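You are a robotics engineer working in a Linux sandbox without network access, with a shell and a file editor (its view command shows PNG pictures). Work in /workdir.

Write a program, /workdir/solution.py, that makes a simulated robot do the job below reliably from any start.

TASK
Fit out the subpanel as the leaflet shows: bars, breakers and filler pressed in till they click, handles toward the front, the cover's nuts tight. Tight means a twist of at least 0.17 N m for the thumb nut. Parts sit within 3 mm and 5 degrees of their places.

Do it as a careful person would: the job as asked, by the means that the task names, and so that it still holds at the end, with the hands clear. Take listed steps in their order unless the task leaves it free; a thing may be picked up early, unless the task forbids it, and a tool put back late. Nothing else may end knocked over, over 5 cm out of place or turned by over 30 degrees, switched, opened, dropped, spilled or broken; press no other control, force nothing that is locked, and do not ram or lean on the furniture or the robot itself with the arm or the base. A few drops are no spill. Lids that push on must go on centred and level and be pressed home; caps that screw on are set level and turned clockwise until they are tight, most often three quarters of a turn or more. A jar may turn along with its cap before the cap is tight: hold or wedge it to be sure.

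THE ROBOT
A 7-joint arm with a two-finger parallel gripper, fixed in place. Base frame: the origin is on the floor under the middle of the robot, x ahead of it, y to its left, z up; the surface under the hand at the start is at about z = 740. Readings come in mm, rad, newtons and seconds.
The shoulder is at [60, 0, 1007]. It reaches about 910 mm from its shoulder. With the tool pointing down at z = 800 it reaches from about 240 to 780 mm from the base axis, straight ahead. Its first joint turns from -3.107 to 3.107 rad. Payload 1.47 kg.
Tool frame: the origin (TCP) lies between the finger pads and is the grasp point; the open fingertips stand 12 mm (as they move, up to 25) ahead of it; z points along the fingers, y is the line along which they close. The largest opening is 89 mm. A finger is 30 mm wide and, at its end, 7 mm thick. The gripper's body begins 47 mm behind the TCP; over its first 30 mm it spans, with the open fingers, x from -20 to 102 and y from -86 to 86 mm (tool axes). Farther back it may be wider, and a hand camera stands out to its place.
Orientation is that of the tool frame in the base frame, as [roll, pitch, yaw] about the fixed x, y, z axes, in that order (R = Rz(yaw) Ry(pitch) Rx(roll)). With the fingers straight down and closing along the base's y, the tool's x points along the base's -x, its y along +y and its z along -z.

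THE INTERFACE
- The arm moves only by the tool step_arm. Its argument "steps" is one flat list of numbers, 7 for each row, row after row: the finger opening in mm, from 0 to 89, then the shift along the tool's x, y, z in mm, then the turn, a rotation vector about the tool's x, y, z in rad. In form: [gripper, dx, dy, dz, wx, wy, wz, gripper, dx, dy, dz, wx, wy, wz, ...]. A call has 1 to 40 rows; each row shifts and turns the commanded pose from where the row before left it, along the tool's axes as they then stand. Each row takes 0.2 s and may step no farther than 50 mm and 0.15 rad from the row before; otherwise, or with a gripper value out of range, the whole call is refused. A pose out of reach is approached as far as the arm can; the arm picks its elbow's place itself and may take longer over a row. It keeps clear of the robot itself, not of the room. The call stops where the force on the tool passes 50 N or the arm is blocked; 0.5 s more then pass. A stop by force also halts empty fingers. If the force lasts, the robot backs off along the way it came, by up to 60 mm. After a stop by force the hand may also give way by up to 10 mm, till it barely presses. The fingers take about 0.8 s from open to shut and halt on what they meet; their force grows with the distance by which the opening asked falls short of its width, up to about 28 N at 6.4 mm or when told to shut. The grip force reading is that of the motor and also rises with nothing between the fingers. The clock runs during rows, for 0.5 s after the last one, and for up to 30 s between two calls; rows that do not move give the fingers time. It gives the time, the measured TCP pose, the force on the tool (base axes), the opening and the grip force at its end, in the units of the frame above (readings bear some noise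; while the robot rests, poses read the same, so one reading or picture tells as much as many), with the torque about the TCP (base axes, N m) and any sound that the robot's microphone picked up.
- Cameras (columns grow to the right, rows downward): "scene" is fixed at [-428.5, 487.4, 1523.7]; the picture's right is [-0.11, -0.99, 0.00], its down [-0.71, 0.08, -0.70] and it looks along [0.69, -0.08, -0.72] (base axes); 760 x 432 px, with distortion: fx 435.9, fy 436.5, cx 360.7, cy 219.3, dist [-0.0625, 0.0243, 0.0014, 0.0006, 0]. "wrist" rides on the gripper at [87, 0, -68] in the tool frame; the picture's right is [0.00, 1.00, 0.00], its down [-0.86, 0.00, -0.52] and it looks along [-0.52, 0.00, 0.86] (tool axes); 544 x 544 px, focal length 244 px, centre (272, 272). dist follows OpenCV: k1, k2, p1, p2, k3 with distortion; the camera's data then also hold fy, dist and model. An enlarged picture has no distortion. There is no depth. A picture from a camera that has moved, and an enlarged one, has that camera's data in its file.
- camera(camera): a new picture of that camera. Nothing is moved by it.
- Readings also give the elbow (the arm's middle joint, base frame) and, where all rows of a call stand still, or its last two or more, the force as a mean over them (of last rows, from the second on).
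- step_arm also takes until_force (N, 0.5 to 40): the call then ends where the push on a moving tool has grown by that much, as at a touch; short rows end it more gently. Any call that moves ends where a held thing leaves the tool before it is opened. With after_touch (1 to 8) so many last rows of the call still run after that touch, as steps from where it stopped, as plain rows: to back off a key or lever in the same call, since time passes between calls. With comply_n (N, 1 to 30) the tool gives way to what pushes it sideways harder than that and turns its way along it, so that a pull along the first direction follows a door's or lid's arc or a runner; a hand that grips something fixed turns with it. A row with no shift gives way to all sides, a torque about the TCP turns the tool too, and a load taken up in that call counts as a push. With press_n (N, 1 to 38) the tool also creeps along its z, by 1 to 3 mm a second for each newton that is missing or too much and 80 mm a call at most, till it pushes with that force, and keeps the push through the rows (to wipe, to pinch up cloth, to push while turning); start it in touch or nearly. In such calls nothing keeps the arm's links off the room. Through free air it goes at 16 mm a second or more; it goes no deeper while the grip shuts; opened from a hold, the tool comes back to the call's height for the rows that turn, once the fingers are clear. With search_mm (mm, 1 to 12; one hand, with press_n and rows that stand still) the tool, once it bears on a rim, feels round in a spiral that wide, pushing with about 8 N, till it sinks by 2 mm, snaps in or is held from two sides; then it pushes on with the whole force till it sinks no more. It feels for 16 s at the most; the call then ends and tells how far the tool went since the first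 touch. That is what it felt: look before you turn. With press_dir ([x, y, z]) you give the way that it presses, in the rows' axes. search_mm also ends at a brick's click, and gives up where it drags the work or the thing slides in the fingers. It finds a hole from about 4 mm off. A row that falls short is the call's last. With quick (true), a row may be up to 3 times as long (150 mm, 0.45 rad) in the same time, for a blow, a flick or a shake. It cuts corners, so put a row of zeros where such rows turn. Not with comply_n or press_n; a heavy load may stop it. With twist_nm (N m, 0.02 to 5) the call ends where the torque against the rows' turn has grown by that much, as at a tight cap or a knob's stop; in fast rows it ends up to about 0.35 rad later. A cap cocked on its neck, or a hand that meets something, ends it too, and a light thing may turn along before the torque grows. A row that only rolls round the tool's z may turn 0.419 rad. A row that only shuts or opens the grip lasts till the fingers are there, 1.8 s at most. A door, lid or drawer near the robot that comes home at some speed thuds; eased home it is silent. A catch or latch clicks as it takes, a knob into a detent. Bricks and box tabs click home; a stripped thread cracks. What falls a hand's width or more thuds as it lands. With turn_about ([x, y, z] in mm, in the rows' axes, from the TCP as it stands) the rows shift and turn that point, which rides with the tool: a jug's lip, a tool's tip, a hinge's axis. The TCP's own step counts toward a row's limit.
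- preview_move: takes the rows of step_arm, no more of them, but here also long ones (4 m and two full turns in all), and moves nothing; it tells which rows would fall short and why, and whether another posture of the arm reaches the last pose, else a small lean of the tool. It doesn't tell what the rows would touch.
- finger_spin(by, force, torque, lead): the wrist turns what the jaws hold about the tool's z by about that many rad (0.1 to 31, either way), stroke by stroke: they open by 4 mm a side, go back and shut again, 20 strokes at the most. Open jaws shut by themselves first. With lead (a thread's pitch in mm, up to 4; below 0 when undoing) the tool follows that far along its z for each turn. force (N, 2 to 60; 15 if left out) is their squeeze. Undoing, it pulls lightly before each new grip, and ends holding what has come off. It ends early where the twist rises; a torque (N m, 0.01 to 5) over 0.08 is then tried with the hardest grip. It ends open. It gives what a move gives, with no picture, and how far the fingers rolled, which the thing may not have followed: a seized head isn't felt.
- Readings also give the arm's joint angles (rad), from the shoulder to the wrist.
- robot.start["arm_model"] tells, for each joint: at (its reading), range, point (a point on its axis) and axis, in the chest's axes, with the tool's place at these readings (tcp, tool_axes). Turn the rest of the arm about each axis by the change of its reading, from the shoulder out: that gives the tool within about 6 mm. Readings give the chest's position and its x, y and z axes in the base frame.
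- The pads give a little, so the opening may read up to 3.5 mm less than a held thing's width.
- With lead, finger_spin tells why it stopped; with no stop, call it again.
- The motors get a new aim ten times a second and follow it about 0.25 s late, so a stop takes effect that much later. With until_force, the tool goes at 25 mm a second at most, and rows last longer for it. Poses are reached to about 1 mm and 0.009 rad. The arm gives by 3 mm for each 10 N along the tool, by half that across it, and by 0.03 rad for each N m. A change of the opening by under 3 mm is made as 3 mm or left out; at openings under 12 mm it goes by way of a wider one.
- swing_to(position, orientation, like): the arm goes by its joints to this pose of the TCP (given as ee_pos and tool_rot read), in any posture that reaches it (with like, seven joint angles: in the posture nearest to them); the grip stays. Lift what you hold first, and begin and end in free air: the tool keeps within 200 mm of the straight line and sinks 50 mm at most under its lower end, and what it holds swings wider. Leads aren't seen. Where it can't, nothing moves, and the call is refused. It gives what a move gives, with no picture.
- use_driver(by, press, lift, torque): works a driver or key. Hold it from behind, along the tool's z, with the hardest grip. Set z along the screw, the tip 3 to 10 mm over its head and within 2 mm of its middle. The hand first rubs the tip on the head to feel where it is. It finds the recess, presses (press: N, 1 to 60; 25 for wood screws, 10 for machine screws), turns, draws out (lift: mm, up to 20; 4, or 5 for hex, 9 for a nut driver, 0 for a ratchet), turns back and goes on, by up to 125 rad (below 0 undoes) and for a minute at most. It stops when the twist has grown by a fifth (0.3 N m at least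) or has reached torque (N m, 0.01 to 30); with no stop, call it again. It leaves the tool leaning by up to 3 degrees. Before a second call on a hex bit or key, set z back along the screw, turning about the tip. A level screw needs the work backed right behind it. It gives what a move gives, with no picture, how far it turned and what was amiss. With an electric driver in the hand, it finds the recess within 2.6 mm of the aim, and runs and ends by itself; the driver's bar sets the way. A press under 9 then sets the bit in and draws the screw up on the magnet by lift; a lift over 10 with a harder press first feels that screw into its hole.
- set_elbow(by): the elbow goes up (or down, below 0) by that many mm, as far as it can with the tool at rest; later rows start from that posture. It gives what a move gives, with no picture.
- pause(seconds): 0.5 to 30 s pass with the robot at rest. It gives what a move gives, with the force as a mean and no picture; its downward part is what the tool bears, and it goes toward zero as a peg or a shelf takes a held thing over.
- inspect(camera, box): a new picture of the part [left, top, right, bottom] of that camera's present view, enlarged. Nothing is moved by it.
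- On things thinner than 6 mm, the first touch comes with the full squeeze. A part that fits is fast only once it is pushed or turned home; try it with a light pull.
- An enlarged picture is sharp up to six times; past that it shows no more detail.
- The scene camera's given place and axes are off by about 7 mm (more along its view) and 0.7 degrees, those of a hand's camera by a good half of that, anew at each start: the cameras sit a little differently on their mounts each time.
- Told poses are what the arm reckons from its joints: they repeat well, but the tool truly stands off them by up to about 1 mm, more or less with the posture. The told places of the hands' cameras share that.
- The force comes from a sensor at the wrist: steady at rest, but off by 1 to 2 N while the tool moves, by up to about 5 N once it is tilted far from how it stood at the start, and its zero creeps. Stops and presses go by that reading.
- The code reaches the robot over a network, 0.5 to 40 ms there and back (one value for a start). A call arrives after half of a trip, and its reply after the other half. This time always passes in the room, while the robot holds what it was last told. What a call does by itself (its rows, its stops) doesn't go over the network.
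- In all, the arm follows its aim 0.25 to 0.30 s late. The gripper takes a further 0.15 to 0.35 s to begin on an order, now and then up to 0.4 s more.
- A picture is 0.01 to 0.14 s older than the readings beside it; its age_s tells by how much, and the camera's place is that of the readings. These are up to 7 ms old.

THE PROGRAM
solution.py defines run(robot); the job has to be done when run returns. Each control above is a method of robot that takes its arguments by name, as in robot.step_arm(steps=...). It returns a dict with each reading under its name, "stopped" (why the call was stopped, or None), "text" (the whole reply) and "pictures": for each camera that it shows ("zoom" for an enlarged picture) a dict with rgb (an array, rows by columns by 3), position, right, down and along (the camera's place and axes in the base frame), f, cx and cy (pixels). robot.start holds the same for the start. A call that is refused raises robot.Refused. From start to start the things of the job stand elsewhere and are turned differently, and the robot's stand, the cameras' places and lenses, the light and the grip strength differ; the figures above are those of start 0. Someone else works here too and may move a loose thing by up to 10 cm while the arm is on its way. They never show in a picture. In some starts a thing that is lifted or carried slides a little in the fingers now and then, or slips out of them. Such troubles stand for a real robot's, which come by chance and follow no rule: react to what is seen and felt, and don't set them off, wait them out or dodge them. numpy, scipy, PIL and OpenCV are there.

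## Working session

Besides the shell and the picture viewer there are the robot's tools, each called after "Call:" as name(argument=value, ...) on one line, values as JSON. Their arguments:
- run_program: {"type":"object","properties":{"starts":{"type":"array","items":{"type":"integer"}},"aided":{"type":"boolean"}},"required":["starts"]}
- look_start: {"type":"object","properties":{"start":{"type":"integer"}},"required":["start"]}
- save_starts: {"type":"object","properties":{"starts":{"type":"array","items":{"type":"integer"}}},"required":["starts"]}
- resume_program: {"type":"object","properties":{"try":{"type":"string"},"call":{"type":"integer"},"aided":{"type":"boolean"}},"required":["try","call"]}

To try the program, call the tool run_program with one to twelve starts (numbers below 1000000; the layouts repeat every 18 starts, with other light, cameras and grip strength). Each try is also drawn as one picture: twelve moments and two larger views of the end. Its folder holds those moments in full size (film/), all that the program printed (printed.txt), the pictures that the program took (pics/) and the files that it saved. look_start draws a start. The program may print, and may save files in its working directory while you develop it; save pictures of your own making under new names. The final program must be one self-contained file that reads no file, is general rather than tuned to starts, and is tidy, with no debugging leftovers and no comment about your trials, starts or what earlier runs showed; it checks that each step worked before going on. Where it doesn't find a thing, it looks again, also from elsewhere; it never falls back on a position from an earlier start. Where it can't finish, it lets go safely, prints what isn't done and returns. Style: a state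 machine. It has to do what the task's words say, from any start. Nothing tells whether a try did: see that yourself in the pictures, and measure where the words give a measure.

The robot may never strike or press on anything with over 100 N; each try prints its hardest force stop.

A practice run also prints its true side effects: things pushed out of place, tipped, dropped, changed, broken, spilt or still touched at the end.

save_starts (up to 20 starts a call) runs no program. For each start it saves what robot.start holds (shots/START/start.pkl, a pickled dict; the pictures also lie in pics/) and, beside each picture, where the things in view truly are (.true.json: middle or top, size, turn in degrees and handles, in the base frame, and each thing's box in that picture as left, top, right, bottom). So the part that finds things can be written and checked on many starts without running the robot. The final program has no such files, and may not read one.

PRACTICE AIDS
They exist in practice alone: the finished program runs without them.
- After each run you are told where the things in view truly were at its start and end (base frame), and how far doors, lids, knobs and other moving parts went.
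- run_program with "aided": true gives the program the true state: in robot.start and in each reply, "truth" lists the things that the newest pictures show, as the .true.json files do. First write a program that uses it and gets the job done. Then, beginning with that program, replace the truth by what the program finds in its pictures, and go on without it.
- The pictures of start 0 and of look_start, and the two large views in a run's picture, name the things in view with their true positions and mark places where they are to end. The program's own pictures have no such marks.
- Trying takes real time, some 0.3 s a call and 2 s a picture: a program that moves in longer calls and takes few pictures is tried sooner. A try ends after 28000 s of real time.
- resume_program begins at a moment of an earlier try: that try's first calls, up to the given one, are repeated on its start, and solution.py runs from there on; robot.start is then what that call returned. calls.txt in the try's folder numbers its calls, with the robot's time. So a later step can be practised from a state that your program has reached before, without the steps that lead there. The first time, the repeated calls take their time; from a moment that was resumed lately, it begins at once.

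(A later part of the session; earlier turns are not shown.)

```bash
cd /workdir; cat src/d_arm.py src/b_models.py
```

```text
# ---------------------------------------------------------------- the arm

class Setback(Exception):
    """A step didn't work out."""


class NoWay(Setback):
    """A move was not made, because it can't be."""


LEEWAY = 0.08       # by which a joint may pass the range that plans keep to


class Kinematics:
    """The arm's joints, in postures with the elbow about upright."""

    LOW = np.array([-2.3, -1.0, -1.0, 0.65, -2.2, -0.8, -2.93])
    HIGH = np.array([2.3, 1.6, 1.0, 3.0, 2.2, 2.6, 2.93])

    def __init__(self, start):
        model = start['arm_model']
        chest = pose(start['chest position'], np.transpose(start['chest axes']))
        self.at = np.array(model['at'])
        self.points = apply(chest, model['point'])
        self.axes = np.array([unit(chest[:3, :3] @ axis) for axis in model['axis']])
        self.tool = chest @ pose(model['tcp'], Rotation.from_matrix(np.transpose(model['tool_axes'])).as_matrix())
        self.shoulder = self.points[0]

    def chain(self, joints):
        """The tool's pose, and a point and the axis of each joint."""
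        R, t, points, axes = np.eye(3), np.zeros(3), [], []
        for point, axis, angle in zip(self.points, self.axes, joints - self.at):
            points.append(R @ point + t)
            axes.append(R @ axis)
            R = R @ cv2.Rodrigues(axis * angle)[0]
            t = points[-1] - R @ point
        return pose(t, R) @ self.tool, np.array(points), np.array(axes)

    def solve(self, T, near=None, leeway=0.0):
        """The joints for a pose, well within their ranges, or None. With leeway they may come closer to the ends."""
        if near is None:
            joints = np.array([heading(T[:3, 3] - 200 * T[:3, 2] - self.shoulder), 0.2, 0, 1.7, 0, 1.2, 0])
            joints[6] = heading(self.chain(joints)[0][:3, :3].T @ T[:3, 0])
        else:
            joints = np.array(near, float)
        for step in range(30):
            now, points, axes = self.chain(joints)
            error = np.r_[(T - now)[:3, 3] / 300, cv2.Rodrigues(T[:3, :3] @ now[:3, :3].T)[0].ravel()]
            if near is None and step == 5:
                joints[6] = (joints[6] + np.pi) % (2 * np.pi) - np.pi
            if np.abs(error).max() < 1e-3 and step > 5:
                return joints if ((joints > self.LOW - leeway) & (joints < self.HIGH + leeway)).all() else None
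            excess = joints[6] - np.clip(joints[6], -2.8, 2.8)
            wish = -np.array([0, 0, joints[2], 0, joints[4], 0, excess]) * (step < 12)
            ease = np.array([1, 1, 0.05, 1, 0.5, 1, 0.005 if excess and step >= 5 else 1])
            J = np.vstack([np.cross(axes, now[:3, 3] - points).T / 300, axes.T])
            change = wish + ease * (J.T @ np.linalg.solve(J * ease @ J.T + 1e-5 * np.eye(6), error - J @ wish))
            joints += change * min(1, 0.6 / (np.abs(change).max() + 1e-9))
        return None

    def balls(self, joints):
        """The tool's pose, and the centres and radii of balls that hold the forearm and wrist."""
        T, points, axes = self.chain(joints)
        forearm = np.linspace(points[3], points[5], 6)[:5]
        wrist = points[5] + np.outer(both(22), axes[5])
        housing = apply(T, np.outer((-165, -215, -260), EZ))
        return T, np.vstack([forearm, wrist, housing]), np.repeat((75, 56, 47), (5, 2, 3))

    @staticmethod
    def between(start, goal, step):
        """The postures on the way between two others, so close that no part of the arm goes much over a step."""
        return np.linspace(start, goal, int(np.abs(goal - start) @ (800, 700, 400, 550, 300, 350, 240) / step) + 3)[1:-1]

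    def straight(self, start, goal):
        """Postures from one to another, so many that a tool that tilts keeps to the line between them; or None."""
        a, b = self.chain(start)[0], self.chain(goal)[0]
        way = np.linspace(start, goal, 9)
        tilt = np.linalg.norm(np.diff([self.chain(joints)[0][:3, 2] for joints in way], axis=0), axis=1).sum()
        shares = np.linspace(0, 1, 2 + int(tilt / 0.45))[1:-1]
        vias = [self.solve(pose(a[:3, 3] + share * (b - a)[:3, 3], self.chain(joints)[0][:3, :3]), joints, LEEWAY)
                for share, joints in zip(shares, start + np.outer(shares, goal - start))]
        return None if any(via is None for via in vias) else [start, *vias, goal]

    @staticmethod
    def effort(start, goal):
        """How much the wrist has to turn between two postures, and how cramped it is in the second."""
        return (np.abs(goal - start) @ (0, 0, 0.5, 0, 0.3, 0, 0.4)
                + ramp(abs(goal[6]), 2.3, 2.9) + ramp(abs(goal[4]), 1.5, 2.2) + 2 * ramp(abs(goal[5]), 0.45, 0.1))

    def outward(self, point):
        return level(heading(point - self.shoulder))


class Arm:
    """The robot's controls, with its latest readings."""

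    def __init__(self, robot):
        self.robot = robot
        self.kinematics = Kinematics(robot.start)
        self.mount = np.eye(4)
        self.grip, self.clicks = OPEN, 0
        self.width = None           # of the thing in the fingers
        self.note(robot.start)
        self.lens = View(robot.start['pictures']['wrist'], self.tool, self.opening, self.mount)

    def note(self, reply):
        self.tool = pose(reply['ee_pos'], Rotation.from_euler('xyz', reply['tool_rot']).as_matrix())
        self.joints = np.array(reply['joint angles'])
        self.force = np.array(reply['wrist_force'])
        self.opening = reply['finger_gap']
        self.stopped = reply['stopped']
        self.clicks += any(line.startswith('heard') and ('snap' in line or 'click' in line)
                           for line in reply['text'].splitlines())

    def call(self, control, **arguments):
        try:
            self.note(getattr(self.robot, control)(**arguments))
        except self.robot.Refused as refusal:
            raise NoWay(f'{control} was refused: {refusal}') from None
        if self.width and (self.opening < self.width - 4.5 or 'left the tool' in str(self.stopped)):
            self.width = None
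            raise Setback('the thing slipped out of the fingers')

    def rows(self, rows, **options):
        for first in range(0, len(rows), 40):
            steps = [float(v) for row in rows[first:first + 40] for v in (self.grip, *row)]
            self.call('step_arm', steps=steps, **options)
            if self.stopped:
                break

    def stay(self, rows, **options):
        self.rows(np.zeros((rows, 6)), **options)

    def jaws(self, opening):
        self.grip, self.width = float(np.clip(opening, 0, OPEN)), None
        self.stay(1)

    def grasp(self, width):
        """Shuts the fingers on a thing of this width. From then on, losing it is a setback."""
        self.jaws(0)
        if not -4.5 < self.opening - width < 3:
            raise Setback('the fingers did not close on the thing as they should')
        self.width = width

    def line(self, T, step=40.0, **options):
        """Moves straight by the difference between T and where the tool stands."""
        change = inverse(self.tool) @ T
        travel, spin = change[:3, 3], rotation_vector(change)
        n = int(max(np.linalg.norm(travel) / step, np.linalg.norm(spin) / 0.12)) + 1
        self.rows([np.r_[turn(-spin * i / n)[:3, :3] @ travel, spin] / n for i in range(n)], **options)

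    def off(self, T):
        """How far the tool is from T; a turn counts as the way it makes at 80 mm."""
        change = inverse(self.tool) @ T
        return max(np.linalg.norm(change[:3, 3]), 80 * np.linalg.norm(rotation_vector(change)))

    def settle(self, T, point=(0, 0, 0), within=0.3):
        """Goes to T in free air and corrects till a point of the tool's frame is where it belongs."""
        if self.off(T) > within:
            self.line(T)
        for _ in range(4):
            error = apply(T, point) - apply(self.tool, point)
            if self.stopped or np.linalg.norm(error) < within:
                break
            self.line(moved(self.tool, error))
        if self.stopped or self.off(T) > 5:
            raise Setback(f'the hand did not get there ({self.stopped})')

    def sink(self, T, step, force=4.0):
        """Goes down to T unless it touches something on the way; tells whether it did."""
        self.line(T, step, until_force=force)
        return bool(self.stopped)

    def press(self, force, rows=8, **options):
        """Pushes straight down."""
        self.stay(rows, press_n=force, press_dir=(-self.tool[2, :3]).tolist(), **options)

    def swing(self, T, joints):
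        """Goes to T by the joints; where the robot refuses that, by rows along the same way."""
        try:
            self.call('swing_to', position=T[:3, 3].tolist(), like=joints.tolist(),
                      orientation=Rotation.from_matrix(T[:3, :3]).as_euler('xyz').tolist())
        except NoWay:
            print('  swing refused')  #dbg
            way = self.kinematics.between(self.joints, joints, 30)
            stops = [self.tool] + [self.kinematics.chain(posture)[0] for posture in way] + [T]
            changes = [inverse(a) @ b for a, b in zip(stops, stops[1:])]
            self.rows([np.r_[change[:3, 3], rotation_vector(change)] for change in changes])
        if self.stopped:
            raise Setback(f'the arm was stopped ({self.stopped})')
        if self.off(T) > 8:
            raise NoWay('the arm fell short')

    def look(self, points=None):
        """A picture of the hand's camera, enlarged to take in the given points."""
        self.call('pause', seconds=0.5)
        if points is None:
            reply = self.robot.camera(camera='wrist')
        else:
            width = self.lens.size.min()
            pixels = np.clip(self.lens.pixels(apply(inverse(self.tool @ CAMERA @ self.mount), points)), 0, width)
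            side = int(np.clip(np.ptp(pixels, axis=0).max(), width / 4, width))
            corner = np.clip((pixels.min(0) + pixels.max(0) - side) / 2, 0, width - side).astype(int)
            reply = self.robot.inspect(camera='wrist', box=np.r_[corner, corner + side].tolist())
        return View(next(iter(reply['pictures'].values())), self.tool, self.opening, self.mount)


def aiming(target, distance, side, lean=-CAMERA_PITCH):
    """The hand's pose in which its camera has the target in the middle of its picture."""
    T = leaning(side, lean)
    return moved(T, target - apply(T @ CAMERA, EZ * distance))

# ---------------------------------------------------------------- the things of the job

BENCH_Z = 740.0
SLOT_PITCH, SLOT_Y, PAN_Z, SEAT_Z = 25.4, 26.5, 21.0, 22.0
HOLDER_X, HOLDER_Y = 55.0, -60.0
STUD_X, STUD_Y, STUD_Z, RIM_Z = 124.0, -10.0, 83.0, 70.0
SHOULDER_Z, NOSE_Z, NOSE_LENGTH, BREAKER_LENGTH = 45.5, 57.8, 42.0, 74.0
HANDLE_Y, COVER_STAND, SCREW_PITCH, THREAD_PITCH = -36.0, 18.0, 12.0, 1.0


def slot_x(number):
    return (number - 4.5) * SLOT_PITCH


def breaker_shape(poles, body, handle, button=None):
    """Origin under the middle of the foot; the handle sits toward -y."""
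    half = poles * SLOT_PITCH / 2 - 0.35
    end, nose = BREAKER_LENGTH / 2, NOSE_LENGTH / 2
    grip = 5.5 if poles == 1 else 20.0
    pieces = [
        prism(both(half), [(s * y, z) for s in both(1)
                           for y, z in ((end - 1.5, 0), (end, 1.5), (end, SHOULDER_Z))], body),
        prism(both(half), [(s * y, z) for s in both(1)
                           for y, z in ((nose, SHOULDER_Z), (nose, NOSE_Z - 1.2), (nose - 1.2, NOSE_Z))], body),
        block(both(grip - 0.3), (-14.3, -7.7), (NOSE_Z, 67.0), handle)]
    if button:
        pieces.append(block(both(5.8), (8.3, 15.9), (NOSE_Z, NOSE_Z + 1.6), button))
    xs = (np.arange(poles) - (poles - 1) / 2) * SLOT_PITCH
    marks = [Mark(circle((x, -29.5, SHOULDER_Z + 0.5), 3.7), EZ) for x in xs]
    marks += [Mark(rectangle((x - 2, x + 2), both(end - 1.5), -0.1), -EZ) for x in xs]
    marks += [Mark(circle((s * half, y, z), 2.0, s * EX, 8), s * EX, None, 0.7)
              for s in both(1) for y, z in ((-28.5, 17.7), (28.5, 38.0))]
    return Shape(pieces, marks)


def bar_shape():
    xs = (np.arange(6) - 2.5) * SCREW_PITCH
    marks = [Mark(circle((x, s * 5, 9), 2.5, s * EY, 8), s * EY, 'black', 1.5) for x in xs for s in both(1)]
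    marks += [Mark(circle((x, 0, 18.4), 3.4, EZ, 8), EZ) for x in xs]
    return Shape([block(both(40), both(5), (0, 17.8), 'metal')], marks)


def nut_shape():
    head, boss = (Piece(np.vstack([circle((0, 0, z), radius, n=n) for z in zs]), paint)
                  for radius, zs, n, paint in ((12.0, (4.2, 14.3), 16, 'black'), (7.6, (0, 4.2), 12, 'metal')))
    return Shape([head, boss], [Mark(circle((0, 0, z), 3.0), s * EZ, None, 1.5) for s, z in ((1, 14.4), (-1, -0.1))])


def filler_shape():
    return Shape([block(both(12), both(26), (5, 7.3), 'black'), block(both(11.5), both(21.5), (0, 5), 'black'),
                  block(both(3), both(14), (7.3, 19.6), 'black')], step=2.0)


def cover_shape():
    """Origin under the middle of the sheet."""
    pieces = [block(both(144), both(99), (0, 2), 'grey'),
              block(both(35), (HANDLE_Y - 4, HANDLE_Y + 4), (2, 21.5), 'black')]
    marks = [Mark(rectangle(both(102.2), (4.5, 48.4), 2), EZ),
             Mark(rectangle(both(101.8), (56, 68.7), 2), EZ, 'white'),
             Mark(rectangle(both(50), (-87.3, -57.3), 2), EZ, 'yellow')]
    marks += [Mark(circle((x, STUD_Y, 2), 3.5), EZ, None) for x in both(STUD_X)]
    return Shape(pieces, marks, step=5.0)


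def box_shape():
    pieces = [block(both(155), both(109), (0, 12)), block(both(140), both(94), (12, 15)),
              block(both(107.5), (-16, 69), (15, PAN_Z), 'black'),
              block(both(107.5), (-16, -12), (PAN_Z, 35)), block(both(107.5), (65, 69), (PAN_Z, 35))]
    marks = [Mark(rectangle(both(101.6), (-31, -18.7), 15), EZ, 'white', 2.0),
             Mark(rectangle(both(137.7), both(91.9), 69.3), EZ, 'black', 0.7)]
    for s in both(1):
        bracket = (s * 112, s * 138), (STUD_Y - 11.9, STUD_Y + 11.9)
        pieces += [block((s * 138, s * 140), both(94), (15, 69.2)),
                   block(both(140), (s * 92, s * 94), (15, 69.2)),
                   block(*bracket, (66.5, 68.4)),
                   block((s * STUD_X - 3, s * STUD_X + 3), (STUD_Y - 3, STUD_Y + 3), (68.4, STUD_Z)),
                   block((s * 11.5, s * 98.5), (HOLDER_Y - 8.7, HOLDER_Y + 8.7), (15, PAN_Z), 'black')]
        pieces += [block((s * x, s * (x + 17)), (HOLDER_Y - 8, HOLDER_Y + 8), (PAN_Z, 29)) for x in (12, 81)]
        marks.append(Mark(rectangle(*bracket, 68.4), EZ, 'light', 2.0))
    pieces += [block(slot_x(n) + np.array(both(1)), ys, (PAN_Z, 31)) for n in range(1, 9) for ys in ((-5, 7.5), (34, 55))]
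    return Shape(pieces, marks, step=4.0)


def board_shape(width):
    """Room for a leaning board; origin at the left end of its bottom edge."""
    return Shape([prism((-10, width + 10), [(-4, 0), (-4, 14), (165, 275), (400, 275), (400, 0)])])


SHAPES = {
    'double breaker': breaker_shape(2, 'black', 'red'),
    'single breaker': breaker_shape(1, 'black', 'blue'),
    'arc fault breaker': breaker_shape(1, 'grey', 'black', 'green'),
    'ground fault breaker': breaker_shape(1, 'white', 'black', 'yellow'),
    'terminal bar': bar_shape(),
    'thumb nut': nut_shape(),
    'filler plate': filler_shape(),
    'panel cover': cover_shape(),
}
BOX = box_shape()
STAND = Shape([block(both(165), both(120), (0, COVER_STAND))])

# ---------------------------------------------------------------- the hand

OPEN = 89.0
CAMERA_PITCH = 0.5435
CAMERA = shift(86.5, 0.0, -67.5) @ turn(-EY * CAMERA_PITCH) @ turn(EZ * np.pi / 2)


def tip_reach(opening):
    """How far the fingertips stand ahead of the TCP; the fingers swing on 55 mm links."""
    return float(np.sqrt(55 ** 2 - (opening / 2 - 9) ** 2) - 29.5)


@lru_cache(maxsize=None)
def finger_shape(opening):
    y, z = opening / 2, tip_reach(opening)
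    pieces = []
    for s in both(1):
        pieces += [block(both(15), (s * y, s * (y + 7)), (z - 38, z)),
                   block(both(9), (s * (y + 6), s * (y + 13.5)), (z - 40, z - 7)),
                   prism(both(11), [(s * a, b) for a, b in (
                       (y + 4, z - 38), (y + 15, z - 38), (y + 34, z - 59), (y + 42, z - 76), (y + 40, z - 84),
                       (35, -95), (min(y + 3, 13), -72), (y + 3, z - 48))])]
    return Shape(pieces)


PALM = Shape([
    Piece([(s * x, t * y, z) for s in both(1) for t in both(1)
           for x, y, z in ((19, 46, -47), (38, 52, -120), (40, 44, -150))]),
    block((-66, -25), both(22), (-130, -82)),
    Piece([(x, y, z) for y in both(24) for x, z in ((72, -72), (101, -53), (116, -80), (86, -100))]),
    Piece([(x, y, z) for y in both(8) for x, z in ((35, -128), (35, -108), (90, -95), (85, -80))]),
])
```

```bash
cd /workdir; cat src/g_plan.py
```

```text
# ---------------------------------------------------------------- room to move

LIFT = 100.0
INLAND = 130.0      # from this far within the edge of the bench, what falls stays on it
LEANS = (-72 * DEG, 32 * DEG)


def above(hand, height):
    """The hand drawn back as steeply as its fingers can slide off what is between them."""
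    return moved(hand, way_up(hand[:3, 1]) * height)


class Room:
    """What stands where, and where that leaves room for the arm."""

    def __init__(self, kinematics):
        self.kinematics = kinematics
        self.floor = BENCH_Z
        self.fixed, self.boards, self.stand, self.loose = [], [], [], []

    def solids(self, without=None):
        return self.fixed + self.boards + self.stand + [thing.solid for thing in self.loose if thing is not without]

    def hand_spare(self, T, opening, solids, rise=0.0):
        """The room that the hand has beyond its margins, at T and on its way up; below 0 if too little."""
        fingers, up = finger_shape(round(opening)), way_up(T[:3, 1])
        spare = min(lowest(fingers, T) - self.floor, lowest(PALM, T) - self.floor - 5)
        spare = 25.0 if spare >= 0 else spare - 2
        for (shape, margin), solid in itertools.product(((PALM, 6.0), (fingers, 2.0)), solids):
            if spare > -8:
                spare = min(spare, gap((shape, T), solid, up, rise) - margin)
        return spare

    def grip_spare(self, move, solids):
        """The room that the hand has as it goes in open, and as it comes out shut."""
        shut = finger_shape(round(move.width)), move.thing.pose @ move.hold
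        return min([self.hand_spare(move.hand, move.opening, solids, LIFT)]
                   + [gap(shut, solid, EZ, LIFT) - 0.5 for solid in solids])

    def arm_spare(self, centres, radii, solids):
        distances = [shape.distance(apply(inverse(T), centres)) for shape, T in solids
                     if (np.linalg.norm(centres - apply(T, shape.middle), axis=1) - radii).min() < shape.radius + 35]
        return (np.min([centres[:, 2] - self.floor] + distances, axis=0) - radii).min() - 8

    def posture(self, T, opening, solids, rise=0.0, spare=0.0):
        """The joints at rise above T, if the arm can go straight down from there with room to spare."""
        if self.hand_spare(T, opening, solids, rise) < spare:
            return None
        joints = self.kinematics.solve(T)
        if joints is None or self.arm_spare(*self.kinematics.balls(joints)[1:], solids) < spare:
            return None
        return self.kinematics.solve(above(T, rise), joints)

    def spare(self, joints, opening, load, solids):
        """The room that the arm has in a posture. load is the held thing as a solid in the tool's frame, or None."""
        T, centres, radii = self.kinematics.balls(joints)
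        found = [self.hand_spare(T, opening, solids), self.arm_spare(centres, radii, solids)]
        if load:
            found += [gap((load[0], T @ load[1]), solid) - 3 for solid in solids]
            found += [lowest(load[0], T @ load[1]) - self.floor - 10]
        return min(found)

    def clear(self, stops, needed, *state):
        """Whether the arm has the needed room all along a swing through some postures."""
        return all(self.spare(joints, *state) >= needed
                   for a, b in zip(stops, stops[1:]) for joints in self.kinematics.between(a, b, 40))

    def route(self, start, goal, *state):
        """The postures by way of which the arm swings clear from start to goal."""
        def raised(joints, by):
            return np.r_[joints[0], max(joints[1] - by, Kinematics.LOW[1]), joints[2:]]

        needed = min(10, self.spare(start, *state) - 1, self.spare(goal, *state) - 1)
        options = [[]]
        for by in (0.12, 0.3, 0.55):
            options += [[raised((start + goal) / 2, by)], [raised(start, by), raised(goal, by)]]
        for vias in options:
            if self.clear([start, *vias, goal], needed, *state):
                return vias
        raise NoWay('there is no clear way for the arm')

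    def viewpoints(self, target, distance, sight=-EZ):
        """Poses and joints from which the camera sees the target along about that line of sight."""
        outward = heading(target - self.kinematics.shoulder)
        options = []
        for swivel, lean, extra in itertools.product(steps(150, 30) * DEG, (0, -15, -31, -48, -62), (0, 70)):
            T = aiming(target, distance + extra, level(outward + swivel), lean * DEG)
            miss = np.linalg.norm((T @ CAMERA)[:3, 2] - sight)
            options.append((miss + 0.1 * abs(swivel) + 0.002 * abs(lean) + 0.002 * extra, T))
        for _, T in sorted(options, key=lambda option: option[0]):
            joints = self.posture(T, OPEN, self.solids(), spare=20)
            if joints is not None and joints[1] > -0.7 and joints[5] > 0.2:
                yield T, joints


# ---------------------------------------------------------------- how the parts are handled

@dataclass
class Handling:
    """How a kind of part is held while it is fitted, in its own frame."""
    tips: tuple             # the point midway between the fingertips
    sides: tuple            # headings that the hand's camera may have, in degrees
    width: float            # of the part between the fingers
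    opening: float          # of the fingers on their way to the part
    release: float          # of the fingers as they leave it in its seat
    yaws: tuple = (0,)      # turns that make no difference to the seated part, in degrees
    bears: float = 1.5      # how high over its seat it first bears when it is in line
    top: tuple = None       # where shut fingers can press on it, clear of handles and buttons
    leans: tuple = (0,)     # that the hand may have, in degrees
    pieces: tuple = (0,)    # the pieces by which it may be moved about


def breaker_handling(top=None):
    return Handling((0, 0, SHOULDER_Z + 2), (0, 180), NOSE_LENGTH, 60, 52, top=top, pieces=(0, 1))


HANDLING = {
    'terminal bar': Handling((0, 0, 7.5), (0, 180), 10, 28, 18, (0, 180), top=(0, 0, 18)),
    'double breaker': breaker_handling((0, 10, NOSE_Z)),
    'single breaker': breaker_handling((0, 10, NOSE_Z)),
    'arc fault breaker': breaker_handling(),
    'ground fault breaker': breaker_handling(),
    'panel cover': Handling((0, HANDLE_Y, 5), (0, 180), 8, 30, 26, leans=(0, -12, 12, -24, 24)),
    'thumb nut': Handling((0, 0, 5), range(0, 360, 30), 24, 40, 36, range(0, 360, 30), bears=7.0),
    'filler plate': Handling((0, 0, 13), (90, -90), 6, 20, 13, (0, 180), 2.0, top=(0, 0, 19.6), pieces=(0, 1, 2)),
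}


@dataclass
class Task:
    """A part and its seat in the panel frame. The fingers are wider than a breaker, so they
    hold it aside, away from a neighbour; one that is hemmed in on both sides is let go early."""
    name: str
    kind: str
    seat: tuple
    aside: float = 0.0
    hemmed_in: bool = False


def breaker_task(kind, *slots, **options):
    name = f"{kind} in slot {'-'.join(map(str, slots))}"
    return Task(name, kind, (slot_x(np.mean(slots)), SLOT_Y, SEAT_Z), **options)


TASKS = [
    Task('left terminal bar', 'terminal bar', (-HOLDER_X, HOLDER_Y, SEAT_Z)),
    Task('right terminal bar', 'terminal bar', (HOLDER_X, HOLDER_Y, SEAT_Z)),
    breaker_task('double breaker', 1, 2),
    breaker_task('arc fault breaker', 3, aside=4.5),
    breaker_task('arc fault breaker', 7),
    breaker_task('single breaker', 4, aside=4.5),
    breaker_task('ground fault breaker', 5, aside=4.5),
    breaker_task('single breaker', 6, hemmed_in=True),
    Task('cover', 'panel cover', (0, 0, RIM_Z)),
    Task('left thumb nut', 'thumb nut', (-STUD_X, STUD_Y, RIM_Z + 2)),
    Task('right thumb nut', 'thumb nut', (STUD_X, STUD_Y, RIM_Z + 2)),
    Task('filler in slot 8', 'filler plate', (slot_x(8), SLOT_Y, RIM_Z - 3)),
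]


# ---------------------------------------------------------------- planning a move

@dataclass
class Move:
    """One trip of a thing in the fingers."""
    thing: Thing
    hold: np.ndarray            # the hand's pose in the thing's frame
    width: float
    opening: float
    goal: np.ndarray = None     # the thing's pose when the fingers open
    rest: np.ndarray = None     # its pose after that, if it is set down on the bench
    in_place: bool = False      # whether it already sits in its seat
    skew: tuple = (0,) * 6      # how far off the hold the hand goes in; shutting the fingers brings the thing in line

    @property
    def hand(self):
        return self.thing.pose @ self.hold @ twist(self.skew)


def pinch(tips, side, width, lean=0.0):
    """The hand's pose with its fingertips at a point."""
    T = leaning(side, lean)
    return moved(T, tips - T[:3, 2] * tip_reach(width))


def pad_cover(hold, width, face):
    """How well the finger pads cover a convex face, from 0 to 1; 0 if the patch is too small to hold by."""
    face = cv2.convexHull(np.float32(apply(inverse(hold), face)[:, [0, 2]]))
    tip = tip_reach(width)
    area = cv2.intersectConvexConvex(face, np.float32(rectangle(both(15), (tip - 30, tip), 0)[:, :2]))[0]
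    return area / np.prod(np.minimum(cv2.minAreaRect(face)[1], 28)) if area > 40 else 0.0


def stable_ups(kind, line):
    """The directions in a thing, square to a line, that may point up when it is set down."""
    ups = [EZ]
    if 'breaker' in kind:
        ups += [EX, -EX, EY, -EY]
    if kind == 'terminal bar':
        ups += [EY, -EY]
    if kind == 'thumb nut':
        ups += [np.cross(line, EZ), np.cross(EZ, line), -EZ]
    return [up for up in ups if up.any() and abs(up @ line) < 0.1]


@dataclass
class Pinch:
    """A way in which the fingers can close on a thing, and the rest in which they may set it down."""
    thing: Thing
    face: np.ndarray
    width: float
    middle: np.ndarray
    levelled: np.ndarray        # turns the thing so that the fingers close along y and can come straight down
    swing: float                # the turn about y from there to the rest

    @cached_property
    def rest(self):
        return rested(self.thing.kind, turn(EY * self.swing) @ self.levelled)

    def turned(self, short):
        """The swing, less a share of the angle from which the thing still topples into its rest."""
        shape = self.thing.shape
        topple = np.arctan2(np.ptp(apply(self.rest, shape.corners)[:, 0]) / 2, apply(self.rest, shape.middle)[2])
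        return self.swing - np.sign(self.swing) * short * topple

    def move(self, lean, along, depth, short=0.0):
        tips = apply(self.levelled, self.middle) + EX * along + leaning(EX, lean)[:3, 2] * depth
        goal = rested(self.thing.kind, turn(EY * self.turned(short)) @ self.levelled) if short else self.rest
        return Move(self.thing, inverse(self.levelled) @ pinch(tips, EX, self.width, lean), self.width, OPEN,
                    goal, self.rest)


def pinches(thing, tipping):
    """The pinches that set a thing down about as it lies, or else tipped toward upright."""
    lines = [s * axis for axis in np.eye(3) for s in both(1)]
    if thing.kind == 'thumb nut':
        lines = [level(angle) for angle in np.arange(16) * np.pi / 8] + [EZ, -EZ]
    for line, i in itertools.product(lines, HANDLING[thing.kind].pieces):
        corners = thing.shape.pieces[i].corners
        depths = corners @ line
        if abs(thing.pose[2, :3] @ line) > 0.75 or np.ptp(depths) > OPEN - 8:
            continue
        face = corners[depths > depths.max() - 1.6]
        middle = (face.min(0) + face.max(0)) / 2
        middle += line * (depths.max() - np.ptp(depths) / 2 - middle @ line)
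        up = thing.pose[:3, :3].T @ way_up(thing.pose[:3, :3] @ line)
        side, ups = np.cross(line, up), stable_ups(thing.kind, line)
        if tipping:
            ups = [u for u in ups if turns(u[2]) < turns(thing.pose[2, 2])]
        else:
            ups = [u for u in ups if u @ up > 0.45][:1] or [up]
        for u in ups:
            yield Pinch(thing, face, np.ptp(depths), middle, pose(rotation=[side, line, up]),
                        -np.arctan2(u @ side, u @ up))


TIGHT = []  #dbg
class Planner:
    """Chooses the next move for a thing: into its seat, upright, or to where there is room for that."""

    def __init__(self, room, panel, random):
        self.room, self.panel, self.random, self.clearings = room, panel, random, None
        self.failures = []          # poses of the hand at which taking a thing went wrong

    def plan(self, thing, task):
        solids = self.room.solids(thing)
        astray = not thing.rests_at(self.room.floor) and thing.kind != 'panel cover'
        move = not astray and self.fitting(thing, task, solids)
        if move or thing.kind == 'panel cover':
            return move

        def fits(later):
            return not later.upright or later.kind != task.kind or self.fitting(later, task, solids, 5)

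        def flippable(later):
            return any(self.room.posture(later.pose @ flip.hold, flip.opening, solids, LIFT, 5) is not None
                       for flip in flips)

        move = self.moving(thing, fits, True)
        if not move and (astray or thing.upright):
            move = self.moving(thing, fits)
        elif not move:
            flips = (flip for flip in self.grips(thing, True, []) if self.setting_down([flip], fits))
            flips = list(itertools.islice(flips, 8))
            move = self.moving(thing, flippable)
        if not move and astray:
            move = self.setting_down(self.tight_grips(thing), fits)
        if lowest(*thing.solid) > self.room.floor + 10:
            return move
        for other in sorted(self.room.loose, key=lambda other: gap(other.solid, thing.solid)):
            if not move and other is not thing and other.kind != 'panel cover' and gap(other.solid, thing.solid) < 80:
                move = self.moving(other, lambda later: gap(later.solid, thing.solid) > 150)
        return move or self.setting_down(self.tight_grips(thing), lambda later: True)

    def failed(self, hand):
        """How often a grip like this one has gone wrong."""
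        return sum(np.abs((hand - other)[:3] * (25, 25, 25, 1)).max() < 6 for other in self.failures)

    def fitting(self, thing, task, solids, spare=0):
        """The move that takes an upright thing to its seat, or None."""
        if not thing.upright:
            return None
        how = HANDLING[thing.kind]
        options = []
        for side, lean in itertools.product(np.multiply(how.sides, DEG), np.multiply(how.leans, DEG)):
            hold = pinch(how.tips + EX * task.aside + EZ * 15 * np.sin(abs(lean)), level(side), how.width, lean)
            hand = thing.pose @ hold
            options.append((min(12, self.room.hand_spare(hand, how.opening, solids, LIFT)) - 100 * abs(lean)
                            + hand[:3, 0] @ self.room.kinematics.outward(thing.middle), hold))
        for _, hold in sorted(options, key=lambda option: -option[0]):
            hand = thing.pose @ hold
            if self.failed(hand) > 1 or self.room.posture(hand, how.opening, solids, LIFT, spare) is None:
                continue
            goals = [self.panel @ flat(*task.seat, yaw * DEG) for yaw in how.yaws]
            for goal in sorted(goals, key=lambda T: -(T @ hold)[:3, 0] @ self.room.kinematics.outward(T[:3, 3])):
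                if self.room.posture(goal @ hold, how.release, self.room.boards, LIFT) is not None:
                    return Move(thing, hold, how.width, how.opening, goal)
        return None

    def grips(self, thing, tipping, solids):
        """Moves that set a thing down about as it lies, or else tipped toward upright; the best first,
        with their goal and rest given over the origin. A tipped thing may be let go short of its rest."""
        found = []
        for grip in pinches(thing, tipping):
            offset = np.ptp(apply(grip.levelled, grip.face)[:, 0]) / 2
            alongs = [0] + [s * (offset + beyond) for beyond in (-18, 2, 10) for s in both(1) if offset > 20]
            variants = [(0, 0), (0.3, 0), (0.55, 0)] if tipping else [(0, along) for along in alongs]
            for lean, (short, along) in itertools.product(np.arange(-70, 31, 5 if tipping else 10) * DEG, variants):
                if LEANS[0] < lean + grip.turned(short) < LEANS[1]:
                    cover, move = max((self.cleared(grip.move(lean, along, depth, short), grip.face, solids)
                                       for depth in (12, 0, -10)), key=lambda option: option[0])
                    if cover > 0.24:
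                        cost = (0.5 * short + 0.3 * abs(lean) + 0.2 * abs(lean + grip.turned(short))
                                + 0.015 * abs(along) + 0.3 * abs(move.hand[2, 1]) + 0.5 * self.failed(move.hand))
                        found.append((cover + 0.01 * (move.opening - move.width) - cost, move))
        return [move for _, move in sorted(found, key=lambda option: -option[0])]

    def tight_grips(self, thing):
        """Like grips, for a thing in a tight place: random grips are jiggled till they fit as well as can be."""
        solids = near(thing.middle, self.room.solids(thing), 220)

        def rated(grip, x):
            lean, along, depth, slack, aside, roll, yaw = x
            move = grip.move(lean, along, depth)
            move.opening = round(min(OPEN, grip.width + np.clip(slack, 4, 16)))
            aside = np.clip(aside, *both((move.opening - grip.width - 3) / 2))
            move.skew = (0, aside, 0, np.clip(roll, -0.15, 0.15), 0, np.clip(yaw, -0.15, 0.15))
            cover, fingers = pad_cover(move.hold, grip.width, grip.face), finger_shape(round(grip.width) + 4)
            if cover < 0.2 or not LEANS[0] < lean + grip.swing < LEANS[1]:
                return -99, -99, move, grip, x
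            itself = (thing.shape, np.eye(4))
            spare = min(self.room.grip_spare(move, solids),
                        4 * (gap((fingers, move.hold), itself, grip.levelled[2, :3], LIFT) - 1.5),
                        gap((PALM, move.hold), itself) - 5, lowest(fingers, move.goal @ move.hold) - 1,
                        gap((finger_shape(move.opening), move.hand), thing.solid, way_up(move.hand[:3, 1]), LIFT) - 2.3)
            merit = min(spare, 1) + 5 * min(cover, 0.6) - abs(lean) - 4 * np.hypot(*move.skew[3::2])
            return merit - 2 * self.failed(move.hand), spare, move, grip, x

        spread = np.array([0.4, 16, 8, 4, 1.5, 0.05, 0.05])
        options = [rated(grip, self.random.normal((0, 0, 0, 9, 0, 0, 0), spread))
                   for grip in pinches(thing, False) for _ in range(200)]
        for keep, step in ((24, 0.35), (10, 0.2), (5, 0.08)):
            options = sorted(options, key=lambda option: -option[0])[:keep]
            for i, _ in itertools.product(range(len(options)), range(1200 // keep)):
                change = self.random.normal(0, spread * step) * (self.random.random(7) < 0.5)
                options[i] = max(options[i], rated(options[i][3], options[i][4] + change), key=lambda o: o[0])
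        TIGHT[:] = sorted(options, key=lambda option: -option[0])  #dbg
        return [move for _, spare, move, *_ in sorted(options, key=lambda option: -option[0])
                if spare > -1.8 and self.room.posture(move.hand, move.opening, solids, LIFT, -1.8) is not None]

    def cleared(self, move, face, solids):
        """How well the pads cover a face, and the move, once the hand is drawn back clear of the bench at both
        ends of the move, of the thing's ledges and of other solids."""
        thing, hold, shut = move.thing, move.hold, finger_shape(round(move.width))
        solids = near(thing.middle, solids, 260)
        for T, floor in ((thing.pose, self.room.floor + 1.5), (move.goal, 0.5)) * 2:
            lack = max(floor - lowest(shut, T @ hold), floor + 5 - lowest(PALM, T @ hold))
            hold = moved(hold, T[2, :3] * max(lack, 0))
        up = thing.pose[:3, :3].T @ way_up((thing.pose @ hold)[:3, 1])
        while (cover := pad_cover(hold, move.width, face)) > 0.24:
            if gap((finger_shape(round(move.width) + 4), hold), (thing.shape, np.eye(4)), up, LIFT) > 1.2:
                for opening in np.minimum(OPEN, move.width + np.array([14, 8])):
                    drawn = replace(move, hold=hold, opening=opening)
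                    if self.room.grip_spare(drawn, solids) >= 0 and gap((PALM, hold), (thing.shape, np.eye(4))) > 4:
                        return cover, drawn
            hold = moved(hold, up * 2)
        return 0.0, move

    def moving(self, thing, good, tipping=False):
        """A move that sets a thing down in a good place; or None."""
        solids = self.room.solids(thing)
        moves = (move for move in self.grips(thing, tipping, solids)
                 if self.room.posture(move.hand, move.opening, solids, LIFT) is not None)
        return self.setting_down(list(itertools.islice(moves, 12)), good)

    def setting_down(self, moves, good):
        """The first of some moves of one thing for which there is a good place on the bench, or None."""
        if not moves:
            return None
        thing, kinematics = moves[0].thing, self.room.kinematics
        solids = self.room.solids(thing)
        spots = self.spots(thing, solids)

        @lru_cache(maxsize=None)
        def places(i):
            start, options = kinematics.solve(moves[i].hand), []
            for (cost, spot), yaw in itertools.product(spots, np.arange(0, 360, 30) * DEG):
                place = flat(*spot[:2], self.room.floor, heading(self.panel[:3, 0]) + yaw)
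                joints = kinematics.solve(place @ moves[i].goal @ moves[i].hold)
                if joints is not None:
                    options.append((cost + kinematics.effort(joints if start is None else start, joints), place))
            return [place for _, place in sorted(options, key=lambda option: option[0])]

        for spare, (i, move) in itertools.product((12, 0), enumerate(moves)):
            for place in places(i):
                if self.room.posture(place @ move.goal @ move.hold, move.opening, solids, LIFT, spare) is None:
                    continue
                if good(Thing(thing.kind, place @ move.rest)):
                    return replace(move, goal=place @ move.goal, rest=place @ move.rest)
        return None

    def spots(self, thing, solids):
        """Free points of the bench within easy reach and well away from its edge, each with a cost, the best first.
        The way there should not cross the work."""
        points, widths, inland = self.clearings
        distances = np.min([shape.distance(apply(inverse(T), points + EZ * 6)) for shape, T in solids], axis=0)
        free = np.minimum(distances, widths) - thing.shape.radius
        reach = np.linalg.norm((points - self.room.kinematics.shoulder)[:, :2], axis=1)
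        ways = np.linspace(points, (*thing.middle[:2], self.room.floor), 12) + EZ * 6
        crossing = sum(np.mean([shape.distance(apply(inverse(T), way)) < 0 for way in ways], axis=0)
                       for shape, T in self.room.fixed[:1] + self.room.stand)
        cost = (np.abs(reach - 480) / 100 + np.linalg.norm(points - thing.middle, axis=1) / 300
                - np.minimum(free, 60) / 25 + 4 * crossing + 3 * ramp(inland, INLAND, 40))
        usable = np.flatnonzero((free > 8) & (reach > 280) & (reach < 660))
        chosen = []
        for i in usable[np.argsort(cost[usable])]:
            if len(chosen) < 14 and all(np.linalg.norm(points[i] - other) > 55 for _, other in chosen):
                chosen.append((cost[i], points[i]))
        return chosen

    def inland_shift(self, joints, middle, *burden):
        """The clear, level shift that takes a held thing farthest from the bench's edge, if it is near that."""
        points, _, inland = self.clearings
        kinematics = self.room.kinematics
        T = kinematics.chain(joints)[0]
        shifts = (points - middle) * (1, 1, 0)
        lengths = np.linalg.norm(shifts, axis=1)
        gains = np.minimum(inland, INLAND) - inland[lengths.argmin()] - 0.3 * lengths
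        needed = min(5, self.room.spare(joints, *burden))
        for i in sorted(np.flatnonzero((gains > 10) & (lengths < 100)), key=lambda i: -gains[i]):
            goal = kinematics.solve(moved(T, shifts[i]), joints)
            if goal is not None and self.room.clear([joints, goal], needed, *burden) and \
                    self.room.spare(goal, *burden) >= needed:
                return shifts[i]
        return None
```

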